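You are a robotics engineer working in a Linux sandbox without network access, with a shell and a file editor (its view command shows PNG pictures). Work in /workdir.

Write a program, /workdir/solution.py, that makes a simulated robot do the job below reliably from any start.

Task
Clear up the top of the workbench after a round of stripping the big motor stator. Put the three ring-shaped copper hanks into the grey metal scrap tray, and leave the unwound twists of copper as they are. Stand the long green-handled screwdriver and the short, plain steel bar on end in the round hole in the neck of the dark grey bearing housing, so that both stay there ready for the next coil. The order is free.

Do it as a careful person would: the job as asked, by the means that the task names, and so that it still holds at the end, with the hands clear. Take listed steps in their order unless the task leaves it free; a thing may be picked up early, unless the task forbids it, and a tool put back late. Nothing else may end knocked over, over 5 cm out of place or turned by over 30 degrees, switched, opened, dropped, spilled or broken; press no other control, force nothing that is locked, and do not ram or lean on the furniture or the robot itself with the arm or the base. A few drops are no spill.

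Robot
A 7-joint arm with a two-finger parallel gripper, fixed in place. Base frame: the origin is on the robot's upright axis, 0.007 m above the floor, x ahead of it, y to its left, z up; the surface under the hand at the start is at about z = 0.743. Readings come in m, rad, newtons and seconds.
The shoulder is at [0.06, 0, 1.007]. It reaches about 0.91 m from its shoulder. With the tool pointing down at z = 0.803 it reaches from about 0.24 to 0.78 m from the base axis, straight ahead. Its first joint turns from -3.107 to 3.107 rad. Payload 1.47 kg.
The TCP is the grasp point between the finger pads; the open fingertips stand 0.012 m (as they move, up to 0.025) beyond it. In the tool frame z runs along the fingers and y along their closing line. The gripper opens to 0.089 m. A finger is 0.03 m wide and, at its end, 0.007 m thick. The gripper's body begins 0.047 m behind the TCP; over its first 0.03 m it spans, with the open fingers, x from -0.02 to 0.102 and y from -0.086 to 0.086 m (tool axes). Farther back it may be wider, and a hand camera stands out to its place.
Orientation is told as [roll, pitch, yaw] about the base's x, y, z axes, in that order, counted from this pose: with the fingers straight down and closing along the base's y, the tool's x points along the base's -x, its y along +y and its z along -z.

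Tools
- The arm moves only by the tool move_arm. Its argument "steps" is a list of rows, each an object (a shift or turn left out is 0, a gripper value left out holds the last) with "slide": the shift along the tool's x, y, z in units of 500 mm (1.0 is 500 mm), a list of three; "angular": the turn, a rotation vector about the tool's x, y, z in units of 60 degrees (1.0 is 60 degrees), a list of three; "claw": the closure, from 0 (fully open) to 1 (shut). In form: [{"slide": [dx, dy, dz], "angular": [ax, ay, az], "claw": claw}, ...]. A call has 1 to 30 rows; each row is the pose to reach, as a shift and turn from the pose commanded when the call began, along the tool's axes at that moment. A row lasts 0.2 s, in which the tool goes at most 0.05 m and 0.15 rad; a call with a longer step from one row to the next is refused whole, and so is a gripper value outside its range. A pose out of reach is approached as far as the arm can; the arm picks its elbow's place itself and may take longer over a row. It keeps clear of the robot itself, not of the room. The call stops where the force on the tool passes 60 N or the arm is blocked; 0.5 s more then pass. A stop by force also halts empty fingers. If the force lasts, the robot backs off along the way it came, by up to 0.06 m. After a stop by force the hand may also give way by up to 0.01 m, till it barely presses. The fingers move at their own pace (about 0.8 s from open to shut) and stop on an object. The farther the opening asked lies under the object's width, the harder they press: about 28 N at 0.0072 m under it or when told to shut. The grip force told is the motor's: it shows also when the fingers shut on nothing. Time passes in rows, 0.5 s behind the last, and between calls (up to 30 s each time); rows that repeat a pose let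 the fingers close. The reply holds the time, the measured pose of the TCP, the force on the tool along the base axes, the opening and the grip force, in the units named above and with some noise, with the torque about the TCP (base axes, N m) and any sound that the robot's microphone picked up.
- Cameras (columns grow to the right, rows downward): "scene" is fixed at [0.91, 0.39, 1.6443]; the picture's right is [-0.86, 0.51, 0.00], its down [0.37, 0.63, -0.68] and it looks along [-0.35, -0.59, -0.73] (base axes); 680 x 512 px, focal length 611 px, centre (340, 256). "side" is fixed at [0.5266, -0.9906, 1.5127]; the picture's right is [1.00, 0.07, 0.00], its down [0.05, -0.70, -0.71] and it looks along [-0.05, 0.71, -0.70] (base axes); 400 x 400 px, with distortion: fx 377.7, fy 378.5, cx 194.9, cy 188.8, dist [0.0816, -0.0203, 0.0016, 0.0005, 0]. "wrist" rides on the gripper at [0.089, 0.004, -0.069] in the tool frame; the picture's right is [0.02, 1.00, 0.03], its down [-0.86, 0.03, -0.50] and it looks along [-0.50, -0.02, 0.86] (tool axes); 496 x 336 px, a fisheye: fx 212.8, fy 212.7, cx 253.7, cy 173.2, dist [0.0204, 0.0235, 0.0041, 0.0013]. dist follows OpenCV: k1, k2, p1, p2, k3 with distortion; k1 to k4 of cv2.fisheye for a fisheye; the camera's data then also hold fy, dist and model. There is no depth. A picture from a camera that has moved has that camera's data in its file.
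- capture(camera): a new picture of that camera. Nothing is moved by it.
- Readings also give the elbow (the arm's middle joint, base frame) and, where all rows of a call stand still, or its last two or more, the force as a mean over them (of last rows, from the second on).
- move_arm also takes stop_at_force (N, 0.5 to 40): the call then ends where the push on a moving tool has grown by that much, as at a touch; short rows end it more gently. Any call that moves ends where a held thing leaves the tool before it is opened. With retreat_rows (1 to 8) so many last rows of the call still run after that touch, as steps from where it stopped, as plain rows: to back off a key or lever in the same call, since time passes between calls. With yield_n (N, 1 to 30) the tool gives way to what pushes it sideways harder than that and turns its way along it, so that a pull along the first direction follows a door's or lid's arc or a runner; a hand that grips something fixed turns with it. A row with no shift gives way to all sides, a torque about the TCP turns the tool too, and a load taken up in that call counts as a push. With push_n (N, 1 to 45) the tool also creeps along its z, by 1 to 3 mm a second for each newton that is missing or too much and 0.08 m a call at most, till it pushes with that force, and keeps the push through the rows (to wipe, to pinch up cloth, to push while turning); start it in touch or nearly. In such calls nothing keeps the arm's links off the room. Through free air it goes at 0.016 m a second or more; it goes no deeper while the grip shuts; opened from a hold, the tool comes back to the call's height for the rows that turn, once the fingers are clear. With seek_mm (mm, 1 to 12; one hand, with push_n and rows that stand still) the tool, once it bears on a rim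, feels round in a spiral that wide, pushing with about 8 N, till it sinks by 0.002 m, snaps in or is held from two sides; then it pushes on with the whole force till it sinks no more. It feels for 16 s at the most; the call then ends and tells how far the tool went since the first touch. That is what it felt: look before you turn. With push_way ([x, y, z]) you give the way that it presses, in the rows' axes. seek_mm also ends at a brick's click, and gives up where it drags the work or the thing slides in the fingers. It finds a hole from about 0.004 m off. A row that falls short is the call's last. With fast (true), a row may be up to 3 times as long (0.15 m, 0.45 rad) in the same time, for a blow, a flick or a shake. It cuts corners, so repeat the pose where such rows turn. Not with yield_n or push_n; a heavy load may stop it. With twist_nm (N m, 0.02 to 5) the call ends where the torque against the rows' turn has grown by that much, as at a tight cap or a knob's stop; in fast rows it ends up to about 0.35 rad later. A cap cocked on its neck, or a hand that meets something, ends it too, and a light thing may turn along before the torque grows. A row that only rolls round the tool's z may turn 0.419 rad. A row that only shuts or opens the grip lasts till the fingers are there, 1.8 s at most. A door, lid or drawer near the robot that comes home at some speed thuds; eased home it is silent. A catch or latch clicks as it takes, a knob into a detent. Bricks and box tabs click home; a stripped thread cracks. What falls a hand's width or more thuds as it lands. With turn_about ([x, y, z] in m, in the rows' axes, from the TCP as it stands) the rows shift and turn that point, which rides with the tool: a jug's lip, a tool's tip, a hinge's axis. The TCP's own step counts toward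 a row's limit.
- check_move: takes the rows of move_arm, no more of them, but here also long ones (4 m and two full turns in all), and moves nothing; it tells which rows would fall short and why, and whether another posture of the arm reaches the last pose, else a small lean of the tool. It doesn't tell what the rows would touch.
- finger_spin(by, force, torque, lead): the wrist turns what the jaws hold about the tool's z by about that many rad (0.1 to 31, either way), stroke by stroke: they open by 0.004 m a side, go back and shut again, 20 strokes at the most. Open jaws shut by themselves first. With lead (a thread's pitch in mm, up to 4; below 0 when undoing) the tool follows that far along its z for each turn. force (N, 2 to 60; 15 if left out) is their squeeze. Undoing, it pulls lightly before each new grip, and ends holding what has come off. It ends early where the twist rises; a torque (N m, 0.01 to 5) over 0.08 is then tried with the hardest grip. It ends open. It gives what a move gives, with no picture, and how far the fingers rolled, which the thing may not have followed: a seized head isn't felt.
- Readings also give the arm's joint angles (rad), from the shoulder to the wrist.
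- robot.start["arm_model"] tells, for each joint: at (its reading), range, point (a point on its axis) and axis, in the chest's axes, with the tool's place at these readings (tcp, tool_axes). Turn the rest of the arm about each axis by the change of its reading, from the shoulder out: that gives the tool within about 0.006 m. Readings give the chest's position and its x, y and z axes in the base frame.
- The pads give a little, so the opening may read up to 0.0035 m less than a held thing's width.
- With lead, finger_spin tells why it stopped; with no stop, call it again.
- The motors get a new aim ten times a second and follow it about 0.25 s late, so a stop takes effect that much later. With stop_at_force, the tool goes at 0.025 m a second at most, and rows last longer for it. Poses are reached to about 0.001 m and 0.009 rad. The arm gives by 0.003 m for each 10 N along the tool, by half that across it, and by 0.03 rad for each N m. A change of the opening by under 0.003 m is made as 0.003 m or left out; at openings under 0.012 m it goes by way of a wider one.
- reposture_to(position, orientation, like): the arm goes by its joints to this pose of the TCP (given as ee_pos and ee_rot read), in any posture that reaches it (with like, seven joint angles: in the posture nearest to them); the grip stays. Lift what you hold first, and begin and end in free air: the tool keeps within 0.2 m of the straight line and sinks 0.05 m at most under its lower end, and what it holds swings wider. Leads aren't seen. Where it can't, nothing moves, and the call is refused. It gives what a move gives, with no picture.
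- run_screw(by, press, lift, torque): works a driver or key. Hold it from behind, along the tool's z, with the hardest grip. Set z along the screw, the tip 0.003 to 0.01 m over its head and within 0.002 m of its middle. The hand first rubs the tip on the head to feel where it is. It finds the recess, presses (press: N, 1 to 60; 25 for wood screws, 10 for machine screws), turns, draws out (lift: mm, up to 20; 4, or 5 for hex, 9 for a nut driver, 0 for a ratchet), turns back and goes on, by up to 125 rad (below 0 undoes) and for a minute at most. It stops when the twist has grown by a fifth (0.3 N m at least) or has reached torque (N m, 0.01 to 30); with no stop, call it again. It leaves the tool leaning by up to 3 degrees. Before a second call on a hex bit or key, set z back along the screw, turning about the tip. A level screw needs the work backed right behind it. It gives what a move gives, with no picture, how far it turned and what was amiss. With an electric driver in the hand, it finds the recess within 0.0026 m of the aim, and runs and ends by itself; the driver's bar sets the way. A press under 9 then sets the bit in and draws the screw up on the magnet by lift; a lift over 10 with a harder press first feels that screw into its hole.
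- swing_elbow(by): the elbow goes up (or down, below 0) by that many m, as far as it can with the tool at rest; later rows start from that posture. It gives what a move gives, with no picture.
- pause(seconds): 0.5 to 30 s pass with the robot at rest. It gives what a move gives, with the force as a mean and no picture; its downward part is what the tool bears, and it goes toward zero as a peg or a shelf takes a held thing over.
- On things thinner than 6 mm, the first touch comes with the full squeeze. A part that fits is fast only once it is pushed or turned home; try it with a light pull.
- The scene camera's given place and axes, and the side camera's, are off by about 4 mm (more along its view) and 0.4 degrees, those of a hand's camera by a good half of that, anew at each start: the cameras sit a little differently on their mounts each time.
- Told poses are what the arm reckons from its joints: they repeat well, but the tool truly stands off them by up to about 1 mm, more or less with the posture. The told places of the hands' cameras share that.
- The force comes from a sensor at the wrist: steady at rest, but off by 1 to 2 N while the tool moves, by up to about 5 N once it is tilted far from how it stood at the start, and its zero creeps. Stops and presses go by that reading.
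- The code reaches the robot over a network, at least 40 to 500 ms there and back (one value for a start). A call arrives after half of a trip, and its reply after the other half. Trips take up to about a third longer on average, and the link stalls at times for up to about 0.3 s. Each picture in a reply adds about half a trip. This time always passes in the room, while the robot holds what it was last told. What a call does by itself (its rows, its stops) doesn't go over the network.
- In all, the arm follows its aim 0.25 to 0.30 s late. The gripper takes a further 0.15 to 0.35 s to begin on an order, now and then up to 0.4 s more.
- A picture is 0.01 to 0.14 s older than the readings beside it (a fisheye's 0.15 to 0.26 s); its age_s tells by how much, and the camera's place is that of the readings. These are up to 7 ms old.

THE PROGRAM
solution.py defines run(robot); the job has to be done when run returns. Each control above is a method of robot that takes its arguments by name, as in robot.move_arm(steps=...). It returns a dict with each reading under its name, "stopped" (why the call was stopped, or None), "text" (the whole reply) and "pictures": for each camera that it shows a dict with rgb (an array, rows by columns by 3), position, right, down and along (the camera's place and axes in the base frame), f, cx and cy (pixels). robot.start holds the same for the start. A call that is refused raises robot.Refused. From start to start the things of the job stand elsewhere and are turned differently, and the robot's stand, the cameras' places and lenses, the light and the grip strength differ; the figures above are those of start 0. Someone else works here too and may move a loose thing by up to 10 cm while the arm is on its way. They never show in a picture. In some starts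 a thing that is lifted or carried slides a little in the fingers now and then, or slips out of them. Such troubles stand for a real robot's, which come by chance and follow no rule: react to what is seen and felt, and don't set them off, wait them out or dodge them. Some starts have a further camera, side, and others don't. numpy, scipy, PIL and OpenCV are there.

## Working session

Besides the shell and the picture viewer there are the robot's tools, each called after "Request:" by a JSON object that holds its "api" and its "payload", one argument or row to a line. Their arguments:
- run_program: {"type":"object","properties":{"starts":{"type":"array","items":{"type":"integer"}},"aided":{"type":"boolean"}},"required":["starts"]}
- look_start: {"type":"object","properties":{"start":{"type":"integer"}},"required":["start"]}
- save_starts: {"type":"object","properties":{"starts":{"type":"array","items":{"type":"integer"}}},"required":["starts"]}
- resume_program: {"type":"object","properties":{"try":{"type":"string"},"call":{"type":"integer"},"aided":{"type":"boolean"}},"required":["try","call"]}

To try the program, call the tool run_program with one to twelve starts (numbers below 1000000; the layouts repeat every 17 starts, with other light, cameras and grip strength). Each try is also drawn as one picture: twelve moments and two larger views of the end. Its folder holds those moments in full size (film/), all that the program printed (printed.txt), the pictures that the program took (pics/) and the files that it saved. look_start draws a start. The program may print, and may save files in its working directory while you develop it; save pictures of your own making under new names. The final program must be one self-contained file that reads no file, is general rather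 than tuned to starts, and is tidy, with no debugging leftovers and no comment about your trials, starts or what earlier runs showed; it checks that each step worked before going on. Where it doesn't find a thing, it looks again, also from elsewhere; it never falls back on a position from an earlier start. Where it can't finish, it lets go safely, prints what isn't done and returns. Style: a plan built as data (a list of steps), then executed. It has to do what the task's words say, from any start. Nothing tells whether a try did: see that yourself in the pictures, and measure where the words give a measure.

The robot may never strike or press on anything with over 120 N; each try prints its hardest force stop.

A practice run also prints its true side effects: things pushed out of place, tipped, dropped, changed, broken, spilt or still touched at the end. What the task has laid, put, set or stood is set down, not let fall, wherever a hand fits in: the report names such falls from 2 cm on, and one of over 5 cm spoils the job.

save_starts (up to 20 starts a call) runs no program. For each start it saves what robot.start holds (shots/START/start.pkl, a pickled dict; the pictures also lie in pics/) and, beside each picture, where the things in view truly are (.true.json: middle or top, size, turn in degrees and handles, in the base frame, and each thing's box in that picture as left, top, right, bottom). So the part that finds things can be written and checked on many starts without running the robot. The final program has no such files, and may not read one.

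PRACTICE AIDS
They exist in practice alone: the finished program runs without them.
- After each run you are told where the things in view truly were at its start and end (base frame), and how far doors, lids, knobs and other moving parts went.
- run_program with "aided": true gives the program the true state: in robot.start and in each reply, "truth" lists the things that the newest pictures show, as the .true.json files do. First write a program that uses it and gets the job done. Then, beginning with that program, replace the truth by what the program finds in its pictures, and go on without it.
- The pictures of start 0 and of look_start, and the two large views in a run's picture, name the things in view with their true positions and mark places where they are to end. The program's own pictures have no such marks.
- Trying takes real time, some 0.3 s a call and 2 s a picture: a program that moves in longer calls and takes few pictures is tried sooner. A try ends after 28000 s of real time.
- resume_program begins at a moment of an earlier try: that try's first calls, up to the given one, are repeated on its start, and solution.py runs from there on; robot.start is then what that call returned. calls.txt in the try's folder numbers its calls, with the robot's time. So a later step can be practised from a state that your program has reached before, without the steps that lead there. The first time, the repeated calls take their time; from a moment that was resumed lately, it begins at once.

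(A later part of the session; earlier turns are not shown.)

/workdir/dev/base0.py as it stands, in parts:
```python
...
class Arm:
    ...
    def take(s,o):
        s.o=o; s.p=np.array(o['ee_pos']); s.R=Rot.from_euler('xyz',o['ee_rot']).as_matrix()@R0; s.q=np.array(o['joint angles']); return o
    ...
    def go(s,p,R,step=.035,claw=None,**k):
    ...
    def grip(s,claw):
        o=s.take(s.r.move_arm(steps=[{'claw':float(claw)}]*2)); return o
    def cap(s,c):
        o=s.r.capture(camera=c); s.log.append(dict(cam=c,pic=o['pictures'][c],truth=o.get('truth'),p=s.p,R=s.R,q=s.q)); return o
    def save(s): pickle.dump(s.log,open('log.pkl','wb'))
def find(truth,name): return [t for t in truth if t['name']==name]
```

```bash
cd /workdir && ls && ls dev runs && cat dev/base0.py && cat dev/e6.py dev/e7.py
```

```text
dev
lst.py
pics
runs
shots
solution.py
start0
dev:
base0.py
e1.py
e2.py
e3.py
e4.py
e5.py
e6.py
e7.py

runs:
002_start3
004_start3
005_start5
006_start5
007_start5
008_start5
009_start5
010_start5
011_start5
012_start5
013_start5
014_start5
import numpy as np, pickle, time
from scipy.spatial.transform import Rotation as Rot
np.set_printoptions(precision=4,suppress=True,linewidth=200)
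R0=np.diag([-1.,1,-1]); UP=np.array([0,0,1.]); SH=np.array([.06,0,1.007])
def unit(v): v=np.asarray(v,float); return v/np.linalg.norm(v)
def rot(v): return Rot.from_rotvec(v).as_matrix()
def compose(p,tilt,spin):
    az=np.arctan2(p[1],p[0]-.06)
    return rot([0,0,az])@rot([tilt[1],-tilt[0],0])@rot([0,0,spin])@np.diag([1.,-1,-1])
def split(p,R):
    az=np.arctan2(p[1],p[0]-.06)
    L=rot([0,0,-az])@R@np.diag([1.,-1,-1])
    z=L[:,2]; ax=np.cross(UP,z); n=np.linalg.norm(ax)
    w=ax/max(n,1e-9)*np.arctan2(n,z[2])
    S=rot(-w)@L
    return np.array([-w[1],w[0]]),np.arctan2(S[1,0],S[0,0])
class Arm:
    def __init__(s,robot): s.r=robot; s.take(robot.start); s.log=[]; s.truth=robot.start.get('truth')
    def take(s,o):
        s.o=o; s.p=np.array(o['ee_pos']); s.R=Rot.from_euler('xyz',o['ee_rot']).as_matrix()@R0; s.q=np.array(o['joint angles']); return o
    def rows(s,poses,claw=None):
        out=[]
        for p,R in poses:
            r={'slide':list(map(float,s.R.T@(p-s.p)/.5)),'angular':list(map(float,Rot.from_matrix(s.R.T@R).as_rotvec()/np.radians(60)))}
            if claw is not None: r['claw']=float(claw)
            out.append(r)
        return out
    def go(s,p,R,step=.035,claw=None,**k):
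        p=np.array(p,float)
        t0,s0=split(s.p,s.R); t1,s1=split(p,R)
        if abs(s0)>2.3 and s0*s.q[6]>0: s0-=np.sign(s0)*2*np.pi
        n=int(max(np.linalg.norm(p-s.p)/step,(np.linalg.norm(t1-t0)+abs(s1-s0)+np.linalg.norm((p-s.p)[:2])*2)/.12))+1
        poses=[(s.p+(p-s.p)*f,compose(s.p+(p-s.p)*f,t0+(t1-t0)*f,s0+(s1-s0)*f)) for f in np.arange(1,n+1)/n]
        for i in range(0,n,30):
            o=s.take(s.r.move_arm(steps=s.rows(poses[i:i+30],claw),**k))
            if o['stopped']: break
        if 0: print('go t=%.1f'%o['time_s'],p,'err',s.p-p,round(Rot.from_matrix(s.R.T@R).magnitude(),3),'q',s.q,'F',o['ft_force'],'T',o['torque'],'w',o['width'],o['stopped'][:40])
        return o
    def grip(s,claw):
        o=s.take(s.r.move_arm(steps=[{'claw':float(claw)}]*2)); return o
    def cap(s,c):
        o=s.r.capture(camera=c); s.log.append(dict(cam=c,pic=o['pictures'][c],truth=o.get('truth'),p=s.p,R=s.R,q=s.q)); return o
    def save(s): pickle.dump(s.log,open('log.pkl','wb'))
def find(truth,name): return [t for t in truth if t['name']==name]
def run(robot):
    a=Arm(robot); z0=.758
    ang=np.radians(-11+103.6); u=np.array([np.cos(ang),np.sin(ang),0]); v=np.array([u[1],-u[0],0])
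    def show(n,cam='scene'):
        o=a.cap(cam)
        for t in find(o['truth'],n): print('   ',n,t['centre'],t['yaw'],t['tilt'],t['foot_top_z'],'in tool',a.R.T@(np.array(t['centre'])-a.p), [t['top'] for t in find(o['truth'],'bearing housing bore')])
    def wait(s=1):
        o=a.take(robot.pause(seconds=s)); print('   pause',o['mean force'],o['torque'],o['width'],o['gripper_force']); return o
    H=np.array([.551,.054,z0]); tip=np.array([-.167,0,.0145]); R=a.R
    def to(t,R,**k): a.go(H+t-R@tip,R,**k); print('tip',a.p+a.R@tip-H,a.o['ft_force'],bool(a.o['stopped']))

    now=lambda: a.p+a.R@tip-H
    def frame(d,alpha):
        x=d*np.cos(alpha)+UP*np.sin(alpha); z=d*np.sin(alpha)-UP*np.cos(alpha); return np.c_[x,np.cross(z,x),z]
    c=np.array([.683,.05,.77]); y=np.radians(68); d=np.array([np.cos(y),np.sin(y),0]); al=.3
    R=frame(d,-al); corner=np.array([.015,0,.025]); g=c-d*.01; g[2]=z0+.002; g=g-R@corner
    a.go(g+UP*.12+d*.06-v*.05,R,claw=.6); a.go(g+UP*.03,R); a.go(g,R,step=.005); a.grip(1)
    tip=R.T@(c-d*.162+UP*.006-g)
    a.go(g+UP*.04,R);a.go(g+UP*.09+d*.03,R); p=g+UP*.11+u*.15-v*.08; a.go(p,R); a.go(p+UP*.2,R)
    R=frame(v,np.pi/2-al)
    to(UP*.09+u*.1,R); to(UP*.09,R); show('flat screwdriver'); to(UP*.04,R,step=.003,stop_at_force=2)
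    ws=[]
    for e in (u,-u,v,-v):
        to(UP*.04+e*.014,R,step=.001,stop_at_force=1.1); ws.append(now()); a.go(H+UP*.04-R@tip,R)
    m=u*((ws[0]+ws[1])@u/2)+v*((ws[2]+ws[3])@v/2)
    R=rot(np.cross(UP,v)*.08)@R
    to(m+UP*.04,R); to(m+UP*.005,R,step=.002,stop_at_force=2); show('flat screwdriver')
    a.grip(.8); show('flat screwdriver'); a.go(a.p-a.R[:,2]*.08,a.R,step=.01); wait(3); show('flat screwdriver')
    t=find(a.log[-1]['truth'],'flat screwdriver')[0]; e=unit((np.array(t['centre'])-H)*[1,1,0]); print('lean dir',e)
    a.go(a.p+u*.2,a.R)
    c=np.array([.681,.279,.764]); y=np.radians(-11); d=np.array([np.cos(y),np.sin(y),0]); al=.15
    R=frame(d,al); corner=np.array([-.015,0,.025]); g=c-d*.04; g[2]=z0+.0015; g=g-R@corner
    a.go(g+UP*.15,R,claw=.7); a.go(g+UP*.02,R); a.go(g,R); a.grip(1)
    tip=R.T@(c+d*.09-g)
    a.go(g+UP*.1,R)
    R=frame(v,np.pi/2-al)@rot([0,0,np.pi]); R=rot([0,0,-.9])@R
    to(UP*.1+u*.12-v*.05,R); to(UP*.085-e*.05,R); to(UP*.085-e*.0145,R); show('steel bar')
    for z in (.065,.05,.035,.02,.012):
        to(UP*z-e*.0145,R,step=.002,stop_at_force=6)
    show('steel bar'); show('flat screwdriver')
    a.grip(.83); wait(2); a.go(a.p-unit(R[:,2]*[1,1,0])*.1,R,step=.005); wait(10); show('steel bar'); show('flat screwdriver')
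def run(robot):
    a=Arm(robot); z0=.758
    ang=np.radians(-11+103.6); u=np.array([np.cos(ang),np.sin(ang),0]); v=np.array([u[1],-u[0],0])
    def show(n,cam='scene'):
        o=a.cap(cam)
        for t in find(o['truth'],n): print('   ',n,t['centre'],t['yaw'],t['tilt'],t['foot_top_z'],'in tool',a.R.T@(np.array(t['centre'])-a.p), [t['top'] for t in find(o['truth'],'bearing housing bore')])
    def wait(s=1):
        o=a.take(robot.pause(seconds=s)); print('   pause',o['mean force'],o['torque'],o['width'],o['gripper_force']); return o
    H=np.array([.551,.054,z0]); tip=np.array([-.167,0,.0145]); R=a.R
    def to(t,R,**k): a.go(H+t-R@tip,R,**k); print('tip',a.p+a.R@tip-H,a.o['ft_force'],bool(a.o['stopped']))

    now=lambda: a.p+a.R@tip-H
    def frame(d,alpha):
        x=d*np.cos(alpha)+UP*np.sin(alpha); z=d*np.sin(alpha)-UP*np.cos(alpha); return np.c_[x,np.cross(z,x),z]
    ax=np.array([np.cos(np.radians(94))*np.cos(np.radians(-172)),np.cos(np.radians(94))*np.sin(np.radians(-172)),np.sin(np.radians(94))])*[-1,-1,1]
    c=np.array([.554,.052,1.006]); tip=a.R.T@(c-ax*.162-a.p); R=rot(np.cross(ax,UP))@a.R; print(tip)
    to(UP*.085,R); show('flat screwdriver'); a.cap('wrist'); to(UP*.04,R,step=.002,stop_at_force=2)
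    if a.o['stopped']: return
    ws=[]
    for e in (u,-u,v,-v):
        to(UP*.04+e*.014,R,step=.001,stop_at_force=1.1); ws.append(now()); a.go(H+UP*.04-R@tip,R)
    m=u*((ws[0]+ws[1])@u/2)+v*((ws[2]+ws[3])@v/2)
    R=rot(np.cross(UP,v)*.08)@R
    to(m+UP*.04,R); to(m+UP*.005,R,step=.002,stop_at_force=2); show('flat screwdriver')
    a.grip(.8); show('flat screwdriver'); a.go(a.p-a.R[:,2]*.08,a.R,step=.01); wait(3); show('flat screwdriver')
    t=find(a.log[-1]['truth'],'flat screwdriver')[0]; e=unit((np.array(t['centre'])-H)*[1,1,0]); print('lean dir',e)
    a.go(a.p+u*.2+UP*.08,a.R)
    c=np.array([.681,.279,.764]); y=np.radians(-11); d=np.array([np.cos(y),np.sin(y),0]); al=.15
    R=frame(d,al); corner=np.array([-.015,0,.025]); g=c-d*.03; g[2]=z0+.0015; g=g-R@corner
    a.go(g+UP*.15,R,claw=.76); a.go(g+UP*.02,R); a.go(g,R); a.grip(1)
    tip=R.T@(c+d*.09-g)
    a.go(g+UP*.1,R)
    R=frame(v,np.pi/2-al)@rot([0,0,np.pi]); R=rot([0,0,-.9])@R
    to(UP*.1+u*.12-v*.05,R); to(UP*.085-e*.05,R); to(UP*.085-e*.0145,R); show('steel bar')
    for z in (.065,.05,.035,.02,.012):
        to(UP*z-e*.0145,R,step=.002,stop_at_force=6)
    show('steel bar'); show('flat screwdriver')
    a.grip(.83); wait(2); a.go(a.p-unit(R[:,2]*[1,1,0])*.1,R,step=.005); wait(10); show('steel bar'); show('flat screwdriver')
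```

View /workdir/start0/pics/000_scene.png

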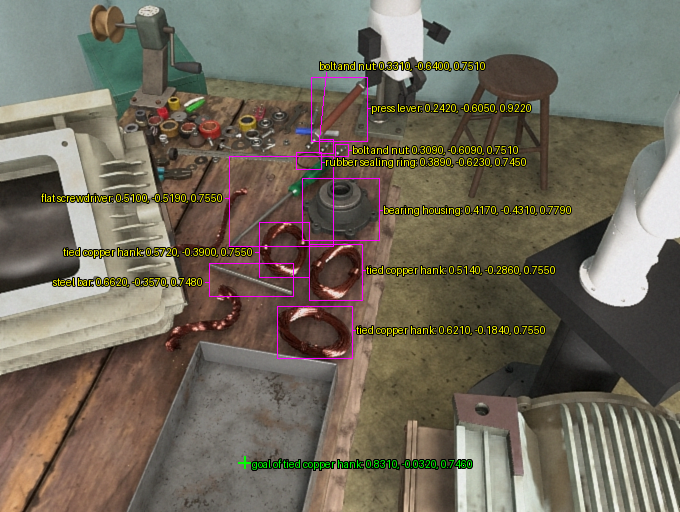

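```bash
cd /workdir && cat shots/5/pics/000_scene.true.json | python3 -c "
import json,sys
d=json.load(sys.stdin)
for t in (d if isinstance(d,list) else d.get('things',d)): print(t)
"; cat lst.py; cat runs/007_start5/calls.txt | head -50; cat runs/014_start5/printed.txt
```

```text
{'name': 'tied copper hank', 'centre': [0.549, 0.37, 0.77], 'size': [0.138, 0.09, 0.024], 'yaw': -15.0, 'tilt': 0, 'foot_top_z': [0.758, 0.782], 'box': [397, 241, 445, 293]}
{'name': 'copper scrap tray', 'top': [0.544, 0.64, 0.761], 'size': [0.332, 0.245], 'yaw': -90.0}
{'name': 'tied copper hank', 'centre': [0.542, 0.217, 0.77], 'size': [0.138, 0.09, 0.024], 'yaw': -84.0, 'tilt': 0, 'foot_top_z': [0.758, 0.782], 'box': [323, 270, 387, 314]}
{'name': 'tied copper hank', 'centre': [0.65, 0.185, 0.77], 'size': [0.138, 0.09, 0.024], 'yaw': -91.0, 'tilt': 0, 'foot_top_z': [0.758, 0.782], 'box': [334, 314, 404, 363]}
{'name': 'flat screwdriver', 'centre': [0.683, 0.05, 0.77], 'size': [0.324, 0.03, 0.03], 'yaw': 68.0, 'tilt': 2, 'foot_top_z': [0.749, 0.791], 'box': [214, 372, 405, 400]}
{'name': 'steel bar', 'centre': [0.681, 0.279, 0.764], 'size': [0.18, 0.011, 0.01], 'yaw': -11.0, 'tilt': 0, 'foot_top_z': [0.758, 0.769], 'box': [400, 294, 444, 373]}
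{'name': 'press lever', 'centre': [0.544, -0.189, 0.937], 'handles': [[0.585, -0.097, 0.914]], 'moves': 'turns', 'axis': [0.95, -0.32, 0.0], 'pivot': [0.509, -0.346, 0.973], 'now': -0.0, 'shut_open': [0.0, 100.0], 'box': [0, 302, 254, 338]}
{'name': 'bearing housing', 'centre': [0.551, 0.054, 0.794], 'size': [0.15, 0.167, 0.072], 'yaw': -98.0, 'tilt': 0, 'foot_top_z': [0.758, 0.83], 'box': [239, 293, 326, 367]}
{'name': 'press ram', 'centre': [0.529, -0.287, 0.86], 'moves': 'slides', 'axis': [0.0, 0.0, 1.0], 'now': -0.0, 'shut_open': [0.0, 0.038], 'box': [38, 328, 99, 403]}
{'name': 'bolt and nut', 'centre': [0.585, -0.165, 0.766], 'size': [0.034, 0.018, 0.015], 'yaw': -107.0, 'tilt': 0, 'foot_top_z': [0.758, 0.774], 'box': [161, 388, 184, 401]}
{'name': 'rubber sealing ring', 'centre': [0.663, -0.102, 0.76], 'size': [0.058, 0.058, 0.004], 'yaw': -89.0, 'tilt': 0, 'foot_top_z': [0.758, 0.762], 'box': [207, 400, 242, 433]}
{'name': 'bolt and nut', 'centre': [0.633, -0.154, 0.766], 'size': [0.038, 0.017, 0.015], 'yaw': -110.0, 'tilt': 0, 'foot_top_z': [0.758, 0.774], 'box': [175, 408, 200, 421]}
{'name': 'bolt and nut', 'centre': [0.668, -0.165, 0.785], 'size': [0.054, 0.018, 0.017], 'yaw': -74.0, 'tilt': 90, 'foot_top_z': [0.758, 0.812], 'box': [177, 418, 195, 442]}
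import pickle,json,sys,numpy as np
for s in map(int,sys.argv[1:]):
    d=pickle.load(open(f'shots/{s}/start.pkl','rb'))
    print('==',s,d['ee_pos'],d['ee_rot'],list(d['pictures']),d['pictures']['scene']['position'],d['pictures']['scene']['f'],d['pictures']['wrist']['f'], d['joint angles'])
    t=json.load(open(f'shots/{s}/pics/000_scene.true.json'))['things']
    for x in sorted(t,key=lambda x:x['name']):
        if x['name'] in('bolt and nut','rubber sealing ring','21 mm shim ring'):continue
        print('   ',x['name'],x.get('centre',x.get('top')),x.get('size'),x.get('yaw'),x.get('tilt'),x.get('foot_top_z'),x.get('handles',''))
1 6.6 s move_arm
2 10.0 s move_arm
3 13.8 s move_arm
4 15.4 s move_arm
5 16.5 s move_arm
6 18.1 s pause
7 18.1 s capture
8 21.5 s move_arm
9 22.6 s move_arm
10 24.4 s move_arm
11 25.9 s pause
12 27.3 s move_arm
13 28.6 s move_arm
14 35.3 s move_arm
15 36.2 s move_arm
16 37.6 s move_arm
17 40.0 s move_arm
18 41.5 s pause
19 42.3 s move_arm
20 44.1 s move_arm
21 45.0 s move_arm
22 46.5 s pause
23 46.6 s capture
24 47.6 s move_arm
25 49.1 s move_arm
26 50.9 s move_arm
27 57.5 s move_arm
28 58.5 s move_arm
29 60.2 s move_arm
30 61.8 s pause
31 61.8 s capture
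32 61.9 s capture
33 62.0 s capture
34 66.1 s move_arm
35 67.6 s pause
36 67.7 s capture
37 68.8 s move_arm
38 70.3 s pause
39 70.4 s capture
40 72.0 s move_arm
41 72.9 s move_arm
42 73.0 s capture
43 93.6 s pause
44 93.6 s capture
45 96.9 s move_arm
46 100.3 s move_arm
47 101.7 s move_arm
48 102.9 s move_arm
49 104.4 s pause
50 105.2 s move_arm
[-0.1337  0.0012  0.0691]
tip [ 0.001  -0.0002  0.0857] [2.8, 0.7, -2.0] False
    flat screwdriver [0.554, 0.055, 1.009] -2.0 85 [0.847, 1.172] in tool [ 0.0215 -0.0001  0.0124] []
tip [0.0009 0.0004 0.0673] [2.8, 0.9, -0.3] True
```

```bash
cd /workdir && ls runs/007_start5 runs/007_start5/film runs/007_start5/pics; for i in 006 007 008 009 010 011 012; do echo == $i; tail -12 runs/${i}_start5/printed.txt; done
```

```text
runs/007_start5:
calls.txt
film
film.png
log.pkl
pics
printed.txt
solution.py

runs/007_start5/film:
00_0s.png
01_14s.png
02_35s.png
03_47s.png
04_62s.png
05_68s.png
06_73s.png
07_94s.png
08_116s.png
09_127s.png
10_161s.png
11_161s.png

runs/007_start5/pics:
000_scene.json
000_scene.png
000_side.json
000_side.png
000_wrist.json
000_wrist.png
009_wrist.json
009_wrist.png
030_scene.json
030_scene.png
039_scene.json
039_scene.png
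040_scene.json
040_scene.png
041_wrist.json
041_wrist.png
045_scene.json
045_scene.png
048_scene.json
048_scene.png
051_scene.json
051_scene.png
054_scene.json
054_scene.png
066_wrist.json
066_wrist.png
072_scene.json
072_scene.png
073_wrist.json
073_wrist.png
076_scene.json
076_scene.png
079_scene.json
079_scene.png
082_scene.json
082_scene.png
083_scene.json
083_scene.png
== 006
   pause [2.4, 0.8, -2.2] [-0.13, 0.07, -0.32] 0.0108 27.6
    steel bar [0.545, 0.053, 0.938] -135.0 90 [0.848, 1.028] in tool [ 0.015  -0.0001  0.0317]
go t=123.0 [0.5289 0.0719 0.873 ] err [ 0.     -0.      0.0718] 0.003 q [ 2.019  0.833 -1.581  2.452 -0.752  0.545 -1.1  ] F [2.2, 1.0, 0.1] T [-0.12, 0.05, -0.31] w 0.0108 stopped in row 6: the force on the tool changed by as much as was asked; the commanded pose now lies on the row's line, as far along as the tool got []
   pause [2.3, 0.7, -0.3] [-0.14, 0.05, -0.31] 0.0108 27.6
    steel bar [0.545, 0.053, 0.92] -177.0 89 [0.83, 1.01] in tool [ 0.0148 -0.0003  0.0319]
tip z 0.07182556573321652
grip 0.7 0.0259 0.1 [2.2, 0.6, -0.7] [-0.12, 0.06, -0.29] None
go t=128.2 [0.4632 0.1474 0.9448] err [-0.0003  0.001   0.0001] 0.002 q [ 2.274  0.557 -1.503  2.407 -0.84   0.97  -0.935] F [2.4, 0.7, -1.0] T [-0.16, 0.05, -0.31] w 0.0259 None []
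    steel bar [0.641, -0.014, 0.772] 157.0 35 [0.756, 0.787] in tool [0.0801 0.0274 0.2843]
   pause [2.3, 0.7, -1.1] [-0.17, 0.04, -0.31] 0.0259 0.1
    steel bar [0.641, -0.014, 0.772] 157.0 35 [0.756, 0.787] in tool [0.0802 0.027  0.2841]
    flat screwdriver [0.737, 0.063, 0.783] -170.0 31 [0.753, 0.813] in tool [0.0683 0.15   0.2851]
== 007
   pause [0.9, 0.3, -2.0] [-0.08, 0.19, -0.04] 0.0144 27.3
    steel bar [0.837, 0.279, 0.764] -48.0 0 [0.758, 0.769] in tool [ 0.0959 -0.0228  0.2521]
   pause [2.1, 0.6, -2.6] [-0.26, -0.13, -0.27] 0.0144 27.2
    steel bar [0.837, 0.279, 0.764] -48.0 0 [0.758, 0.769] in tool [0.1392 0.3749 0.186 ]
   pause [2.2, 0.9, -2.6] [-0.27, -0.11, -0.31] 0.0144 27.1
    steel bar [0.837, 0.279, 0.764] -48.0 0 [0.758, 0.769] in tool [0.0561 0.375  0.155 ]
tip z 3.905666506931471e-05
grip 0.7 0.0264 0.0 [2.2, 0.8, -0.7] [-0.13, 0.06, -0.31] None
    steel bar [0.837, 0.279, 0.764] -48.0 0 [0.758, 0.769] in tool [0.0237 0.3744 0.251 ]
   pause [2.2, 0.7, -1.1] [-0.16, 0.03, -0.29] 0.0264 0.0
    steel bar [0.837, 0.279, 0.764] -48.0 0 [0.758, 0.769] in tool [0.0243 0.3748 0.2498]
    flat screwdriver [0.2, 0.412, 0.021] -146.0 59 [-0.006, 0.047] in tool [ 0.8984 -0.019   0.0127]
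== 008
go t=87.1 [0.5527 0.0539 0.935 ] err [-0.0001 -0.0004  0.0063] 0.002 q [ 1.11   1.011 -0.986  2.679  0.269 -1.55   0.82 ] F [2.9, 1.5, 0.0] T [0.03, -0.01, -0.18] w 0.0079 stopped in row 5: the force on the tool 
tip [0.0157 0.0007 0.0163]
    flat screwdriver [0.568, 0.054, 0.936] 153.0 90 [0.774, 1.098] in tool [-0.0053  0.0002  0.0154] []
grip 0.86 0.0125 0.0 [3.0, 0.7, 0.2] [0.0, 0.03, -0.1] None
   pause [2.91, 0.98, 0.11] [0.0, 0.06, -0.12] 0.0125 0.0
    flat screwdriver [0.573, 0.052, 0.936] 161.0 87 [0.773, 1.098] in tool [-0.0052  0.0022  0.0201] []
grip 0 0.0888 0.2 [2.8, 0.9, 0.0] [0.0, 0.01, -0.12] None
   pause [2.85, 1.02, 0.06] [0.0, 0.03, -0.12] 0.0888 0.1
    flat screwdriver [0.573, 0.052, 0.936] 160.0 87 [0.773, 1.098] in tool [-0.0052  0.0022  0.0201] []
    flat screwdriver [0.573, 0.052, 0.936] 160.0 87 [0.773, 1.098] in tool [-0.0051  0.002   0.14  ] []
   pause [2.85, 1.02, 0.12] [0.01, 0.04, -0.15] 0.0888 0.0
    flat screwdriver [0.573, 0.052, 0.936] 160.0 87 [0.773, 1.098] in tool [-0.0047  0.0022  0.1406] []
== 009
tip [-0.0009  0.0004  0.0293]
tip [-0.0172 -0.0009  0.0225]
go t=68.8 [0.5315 0.0529 0.9356] err [ 0.0001 -0.      0.0063] 0.001 q [ 1.213  0.981 -1.073  2.784  0.195 -1.508  0.853] F [2.9, 1.0, 0.0] T [0.02, 0.07, -0.12] w 0.0079 stopped in row 6: the force on the tool 
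tip [-0.0169 -0.0007  0.0163]
    flat screwdriver [0.546, 0.054, 0.936] -179.0 86 [0.773, 1.098] in tool [-0.0049 -0.0004  0.0148] []
grip 0.7 0.0264 0.1 [2.6, 1.0, 0.0] [0.01, 0.06, -0.12] None
   pause [2.79, 1.04, 0.11] [0.01, 0.07, -0.12] 0.0264 0.1
    flat screwdriver [0.677, 0.033, 0.81] 167.0 13 [0.758, 0.862] in tool [-0.1212  0.0266  0.1535] []
grip 0 0.0883 0.1 [2.7, 1.1, 0.3] [0.0, 0.09, -0.14] None
    flat screwdriver [0.677, 0.033, 0.81] 167.0 13 [0.758, 0.862] in tool [-0.1173  0.0273  0.2031] []
   pause [2.92, 1.01, 0.03] [-0.01, 0.03, -0.11] 0.0883 0.1
    flat screwdriver [0.677, 0.033, 0.81] 167.0 13 [0.758, 0.862] in tool [-0.1171  0.0267  0.2033] []
== 010
tip [-0.0041  0.0041  0.0893]
tip [-0.0041  0.0045  0.0602]
tip [-0.0141  0.0143  0.0604]
    steel bar [0.539, 0.066, 0.908] -59.0 92 [0.818, 0.998] in tool [ 0.014  -0.0002  0.0342] []
tip [-0.0135  0.0151  0.0601]
tip [-0.0133  0.013   0.0172]
    steel bar [0.54, 0.065, 0.864] -59.0 92 [0.774, 0.955] in tool [0.0148 0.0002 0.0344] []
   pause [2.34, 0.86, -0.92] [-0.15, 0.05, -0.33] 0.0149 0.1
    steel bar [0.567, 0.029, 0.855] 131.0 68 [0.773, 0.936] in tool [ 0.0078 -0.0033  0.0796] []
   pause [2.45, 0.47, -1.02] [-0.12, 0.06, -0.29] 0.0149 0.0
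    steel bar [0.567, 0.029, 0.855] 131.0 68 [0.773, 0.936] in tool [-0.0269 -0.0026  0.1737] []
    flat screwdriver [0.595, 0.044, 0.913] 171.0 80 [0.753, 1.073] in tool [-0.0838  0.0284  0.1603] []
== 011
tip [-0.0054  0.1195  0.0896]
tip [ 0.004  -0.0068  0.0899]
tip [ 0.0035 -0.007   0.0408]
tip [ 0.0035 -0.0073  0.0407]
    steel bar [0.557, 0.039, 0.889] 134.0 80 [0.799, 0.979] in tool [ 0.0145 -0.0015  0.0297] []
tip [ 0.0026 -0.0077  0.0392]
    steel bar [0.556, 0.039, 0.887] 133.0 80 [0.798, 0.977] in tool [ 0.0152 -0.0015  0.0295] []
   pause [2.03, 0.68, -1.02] [-0.22, 0.07, -0.31] 0.0151 0.1
    steel bar [0.567, 0.03, 0.855] 134.0 60 [0.774, 0.936] in tool [0.0386 0.0039 0.0554] []
   pause [1.86, 0.48, -0.97] [-0.18, 0.1, -0.28] 0.0151 0.1
    steel bar [0.567, 0.03, 0.855] 134.0 60 [0.774, 0.936] in tool [-0.0057  0.0025  0.1457] []
    flat screwdriver [0.595, 0.035, 0.909] 158.0 70 [0.752, 1.067] in tool [-0.0577  0.03    0.1292] []
== 012
    flat screwdriver [0.604, 0.057, 0.92] -178.0 67 [0.764, 1.076] in tool [-0.0049 -0.0005  0.015 ] []
    flat screwdriver [0.599, 0.065, 0.912] -170.0 68 [0.756, 1.068] in tool [-0.0143 -0.0089  0.0142] []
    flat screwdriver [0.599, 0.065, 0.912] -170.0 68 [0.756, 1.069] in tool [-0.0143 -0.0089  0.0142] []
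0.6 0.0005 3
0.6 0.001 5
0.6 0.003 6
1 0.0005 0
1 0.001 0
1 0.003 2
1.4 0.0005 0
1.4 0.001 0
1.4 0.003 0
```

```bash
cd /workdir && python3 - <<'E'
import json,glob,collections
S=collections.defaultdict(list)
for f in sorted(glob.glob('shots/*/pics/*.true.json')):
    for t in json.load(open(f))['things']:
        if t['name'] in('flat screwdriver','steel bar','bearing housing','bearing housing bore'): S[t['name']].append(tuple(t['size']))
        if t['name']=='press lever': S['lever'].append(t['now'])
for k,v in S.items(): print(k,collections.Counter(v))
import pickle
for e in pickle.load(open('runs/004_start3/log.pkl','rb')):
    for t in e['truth'] or []:
        if 'bore' in t['name']: print(t)
E
cat > dev/e8.py <<'E'
def run(robot):
    a=Arm(robot); z0=.758
    ang=np.radians(-11+103.6); u=np.array([np.cos(ang),np.sin(ang),0]); v=np.array([u[1],-u[0],0])
    def show(n,cam='scene'):
        o=a.cap(cam)
        for t in find(o['truth'],n): print('   ',n,t['centre'],t['yaw'],t['tilt'],t['foot_top_z'],'in tool',a.R.T@(np.array(t['centre'])-a.p), [t['centre'] for t in find(o['truth'],'bearing housing')])
    def wait(s=1):
        o=a.take(robot.pause(seconds=s)); print('   pause',o['mean force'],o['torque'],o['width'],o['gripper_force']); return o
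    H=np.array([.551,.054,z0])
    def to(t,R,**k): a.go(H+t-R@tip,R,**k); print('tip',a.p+a.R@tip-H,a.o['ft_force'],bool(a.o['stopped']))
    now=lambda: a.p+a.R@tip-H
    def frame(d,alpha):
        x=d*np.cos(alpha)+UP*np.sin(alpha); z=d*np.sin(alpha)-UP*np.cos(alpha); return np.c_[x,np.cross(z,x),z]
    c=np.array([.683,.05,.77]); y=np.radians(68); d=np.array([np.cos(y),np.sin(y),0]); al=.04
    R=frame(d,-al); corner=np.array([.015,0,.025]); g=c-d*.012; g[2]=z0+.002; g=g-R@corner
    a.go(g+UP*.12+d*.06-v*.05,R,claw=.7); a.go(g+UP*.03+d*.02,R); a.go(g,R,step=.005); a.grip(1)
    tip=R.T@(c-d*.162+UP*.006-g); print(tip)
    a.go(g+UP*.03+d*.01,R); show('flat screwdriver'); a.go(g+UP*.09+d*.03,R); p=g+UP*.11+u*.15-v*.08; a.go(p,R); a.go(p+UP*.2,R)
    R=frame(v,np.pi/2-al)
    to(UP*.09+u*.1,R); to(UP*.09,R); show('flat screwdriver'); a.cap('wrist'); a.cap('side')
    for off in (0,.006,-.006,.012,-.012):
        m=v*off
        to(m+UP*.082,R); to(m+UP*.04,R,step=.003,stop_at_force=2)
        if not a.o['stopped']: break
        to(m+UP*.082,R)
    ws=[]
    for e in (u,-u,v,-v):
        to(m+UP*.04+e*.016,R,step=.001,stop_at_force=1.1); ws.append(now()); a.go(H+m+UP*.04-R@tip,R)
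    m=u*((ws[0]+ws[1])@u/2)+v*((ws[2]+ws[3])@v/2)
    to(m+UP*.04,R); to(m+UP*.005,R,step=.002,stop_at_force=2); show('flat screwdriver'); a.cap('wrist')
    wait(1); a.save()
E
cat dev/base0.py dev/e8.py > solution.py
```

```text
flat screwdriver Counter({(0.324, 0.03, 0.03): 111})
steel bar Counter({(0.18, 0.011, 0.01): 111})
bearing housing Counter({(0.15, 0.167, 0.072): 75})
lever Counter({-0.0: 60})
bearing housing bore Counter({(0.042, 0.042): 51})
{'name': 'bearing housing bore', 'top': [0.618, 0.085, 0.76], 'size': [0.042, 0.042], 'yaw': -84.0}
{'name': 'bearing housing bore', 'top': [0.618, 0.085, 0.76], 'size': [0.042, 0.042], 'yaw': -84.0}
{'name': 'bearing housing bore', 'top': [0.618, 0.085, 0.76], 'size': [0.042, 0.042], 'yaw': -84.0}
{'name': 'bearing housing bore', 'top': [0.618, 0.085, 0.76], 'size': [0.042, 0.042], 'yaw': -84.0}
{'name': 'bearing housing bore', 'top': [0.618, 0.085, 0.76], 'size': [0.042, 0.042], 'yaw': -84.0}
{'name': 'bearing housing bore', 'top': [0.618, 0.085, 0.76], 'size': [0.042, 0.042], 'yaw': -84.0}
{'name': 'bearing housing bore', 'top': [0.618, 0.085, 0.76], 'size': [0.042, 0.042], 'yaw': -84.0}
{'name': 'bearing housing bore', 'top': [0.618, 0.085, 0.76], 'size': [0.042, 0.042], 'yaw': -84.0}
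{'name': 'bearing housing bore', 'top': [0.618, 0.085, 0.76], 'size': [0.042, 0.042], 'yaw': -84.0}
{'name': 'bearing housing bore', 'top': [0.618, 0.085, 0.76], 'size': [0.042, 0.042], 'yaw': -84.0}
{'name': 'bearing housing bore', 'top': [0.618, 0.085, 0.76], 'size': [0.042, 0.042], 'yaw': -84.0}
{'name': 'bearing housing bore', 'top': [0.618, 0.085, 0.76], 'size': [0.042, 0.042], 'yaw': -84.0}
{'name': 'bearing housing bore', 'top': [0.618, 0.085, 0.76], 'size': [0.042, 0.042], 'yaw': -84.0}
{'name': 'bearing housing bore', 'top': [0.618, 0.085, 0.76], 'size': [0.042, 0.042], 'yaw': -84.0}
{'name': 'bearing housing bore', 'top': [0.618, 0.085, 0.76], 'size': [0.042, 0.042], 'yaw': -84.0}
```

Request:
{"api": "resume_program", "payload": {
  "try": "007_start5",
  "call": 13,
  "aided": true
}}

```text
start 5: the program ran to its end; ended at 81 s after 29 calls; force stops 0; side effects: none; picture: runs/015_start5/film.png
truly, at the start (base frame, m): tied copper hank middle [0.549, 0.37, 0.77], turned -15.0 degrees; copper scrap tray top [0.544, 0.64, 0.761], turned -90.0 degrees; tied copper hank middle [0.542, 0.217, 0.77], turned -84.0 degrees; tied copper hank middle [0.65, 0.185, 0.77], turned -91.0 degrees; flat screwdriver middle [0.683, 0.05, 0.77], turned 68.0 degrees; steel bar middle [0.681, 0.279, 0.764], turned -11.0 degrees; press lever middle [0.544, -0.189, 0.937], turned to -0.0 degrees (shut 0.0, open 100.0); bearing housing middle [0.551, 0.054, 0.794], turned -98.0 degrees; press ram middle [0.529, -0.287, 0.86], slid to -0.0 (shut 0.0, open 0.038); bolt and nut middle [0.585, -0.165, 0.766], turned -107.0 degrees; rubber sealing ring middle [0.663, -0.102, 0.76], turned -89.0 degrees; bolt and nut middle [0.633, -0.154, 0.766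], turned -110.0 degrees; bolt and nut middle [0.668, -0.165, 0.785], turned -74.0 degrees
truly, at the end (base frame, m): tied copper hank middle [0.549, 0.37, 0.77], turned -15.0 degrees; copper scrap tray top [0.544, 0.64, 0.761], turned -90.0 degrees; tied copper hank middle [0.538, 0.217, 0.77], turned -85.0 degrees; tied copper hank middle [0.507, 0.57, 0.773], turned -91.0 degrees; flat screwdriver middle [0.702, 0.123, 0.773], turned 67.0 degrees; bearing housing bore top [0.551, 0.054, 0.774], turned -98.0 degrees; steel bar middle [0.681, 0.279, 0.764], turned -10.0 degrees; bearing housing middle [0.551, 0.054, 0.794], turned -98.0 degrees; rubber sealing ring middle [0.663, -0.102, 0.76], turned -89.0 degrees; press lever middle [0.544, -0.189, 0.937], turned to -0.0 degrees (shut 0.0, open 100.0); 21 mm shim ring middle [0.73, -0.028, 0.76], turned -74.0 degrees; hex nut middle [0.724, -0.068, 0.767], turned -86.0 degrees; bolt and nut middle [0.585, -0.165, 0.766], turned -107.0 degrees; bolt and nut middle [0.633, -0.154, 0.766], turned -110.0 degrees; bolt and nut middle [0.668, -0.165, 0.785], turned -74.0 degrees; hex bolt middle [0.767, -0.124, 0.763], turned 56.0 degrees
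truly, parts that move: press lever turns from 0 (shut) to 100 (open) degrees: -0 at the start, -0 to -0 on the way, -0 at the end; press ram slides from 0 (shut) to 38 (open) mm: -0 at the start, -0 to -0 on the way, -0 at the end
[-0.1355 -0.      0.015 ]
    flat screwdriver [0.686, 0.058, 0.799] 68.0 2 [0.778, 0.82] in tool [0.0254 0.0002 0.0148] [[0.551, 0.054, 0.794]]
tip [-0.0032  0.1003  0.0911] [2.6, 1.3, 0.2] False
tip [-0.0007 -0.0017  0.0894] [2.8, 1.0, -0.2] False
    flat screwdriver [0.702, 0.123, 0.773] 67.0 30 [0.751, 0.794] in tool [-0.2029 -0.065   0.1725] [[0.551, 0.054, 0.794]]
tip [-0.0007  0.0013  0.0827] [3.0, 1.2, -0.3] False
tip [ 0.0008 -0.0002  0.04  ] [2.8, 1.3, 0.2] False
tip [-0.0009  0.0152  0.0396] [2.5, 1.0, -0.1] False
tip [ 0.0007 -0.0132  0.0401] [2.9, 1.0, 0.1] False
tip [0.0171 0.0007 0.0395] [2.7, 1.1, 0.1] False
tip [-0.0159 -0.0019  0.0396] [2.7, 0.9, 0.1] False
tip [0.0002 0.0002 0.0394] [2.7, 1.0, 0.3] False
tip [0.0016 0.002  0.0057] [2.5, 1.4, 0.3] False
    flat screwdriver [0.702, 0.123, 0.773] 67.0 30 [0.751, 0.794] in tool [-0.1213 -0.0607  0.1667] [[0.551, 0.054, 0.794]]
   pause [2.78, 1.13, 0.25] [0.0, 0.09, -0.2] 0.0 21.4
```

View /workdir/runs/015_start5/film.png

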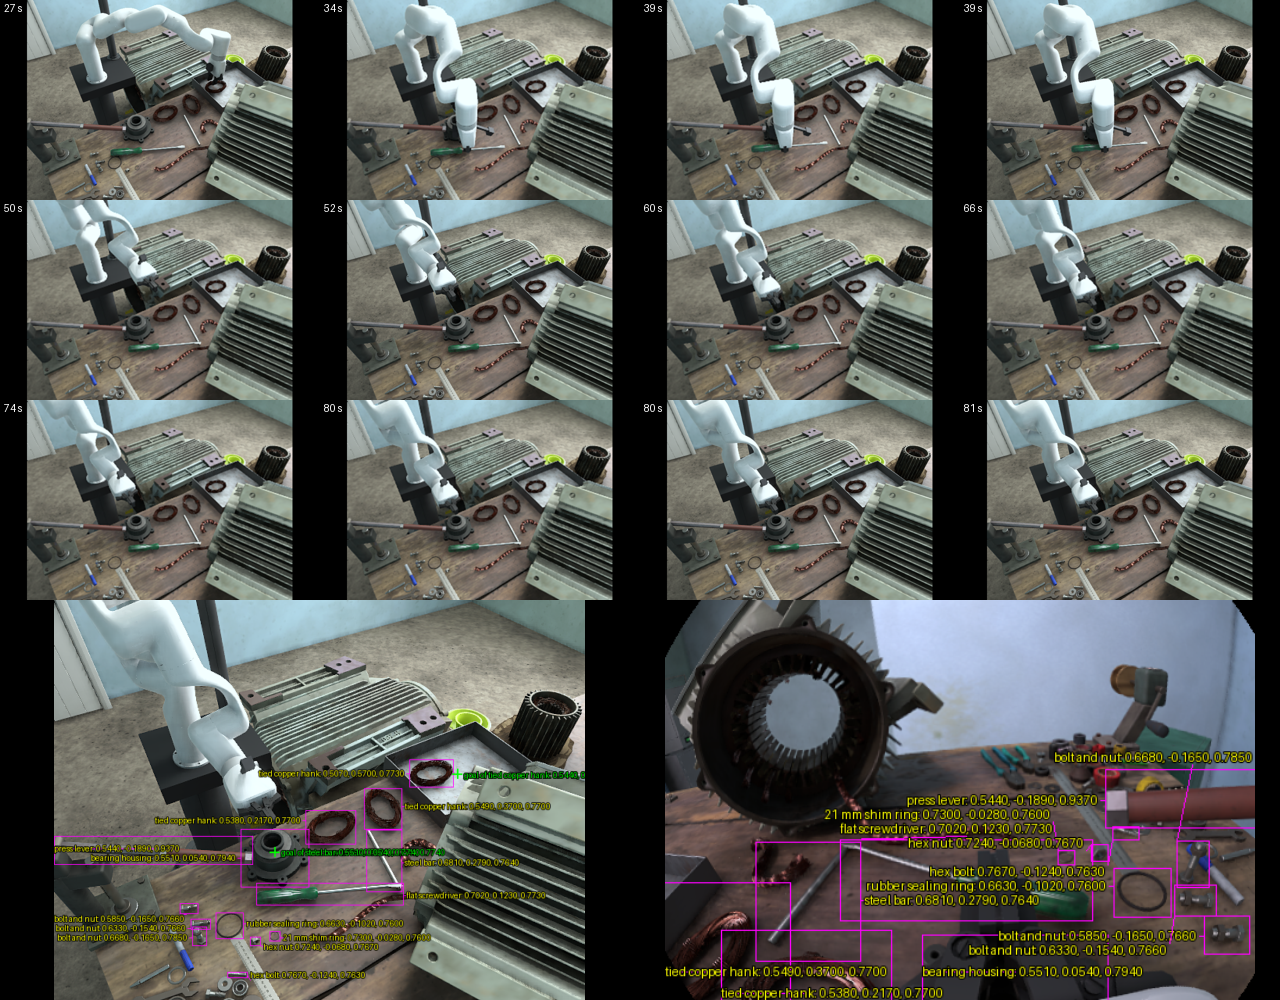

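```bash
cd /workdir && cat runs/015_start5/calls.txt | head -30; ls runs/015_start5/film
```

```text
1 6.6 s move_arm
2 10.0 s move_arm
3 13.8 s move_arm
4 15.4 s move_arm
5 16.5 s move_arm
6 18.1 s pause
7 18.1 s capture
8 21.5 s move_arm
9 22.6 s move_arm
10 24.4 s move_arm
11 25.9 s pause
12 27.3 s move_arm
13 28.6 s move_arm
14 32.2 s move_arm
15 34.1 s move_arm
16 36.3 s move_arm
17 38.5 s move_arm
18 39.4 s move_arm
19 39.4 s capture
20 40.7 s move_arm
21 42.4 s move_arm
22 44.2 s move_arm
23 49.7 s move_arm
24 51.5 s move_arm
25 51.5 s capture
26 51.6 s capture
27 51.7 s capture
28 52.5 s move_arm
29 56.0 s move_arm
30 60.0 s move_arm
00_27s.png
01_34s.png
02_39s.png
03_39s.png
04_50s.png
05_52s.png
06_60s.png
07_66s.png
08_74s.png
09_80s.png
10_80s.png
11_81s.png
```

```bash
cd /workdir && sed -e 's/if 0: print/if 1: print/' -e "s/o\['stopped'\]\[:40\]/o['stopped'],o.get('sound')/" dev/base0.py > dev/base1.py && cat dev/base1.py dev/e8.py > solution.py
```

```text
(no output)
```

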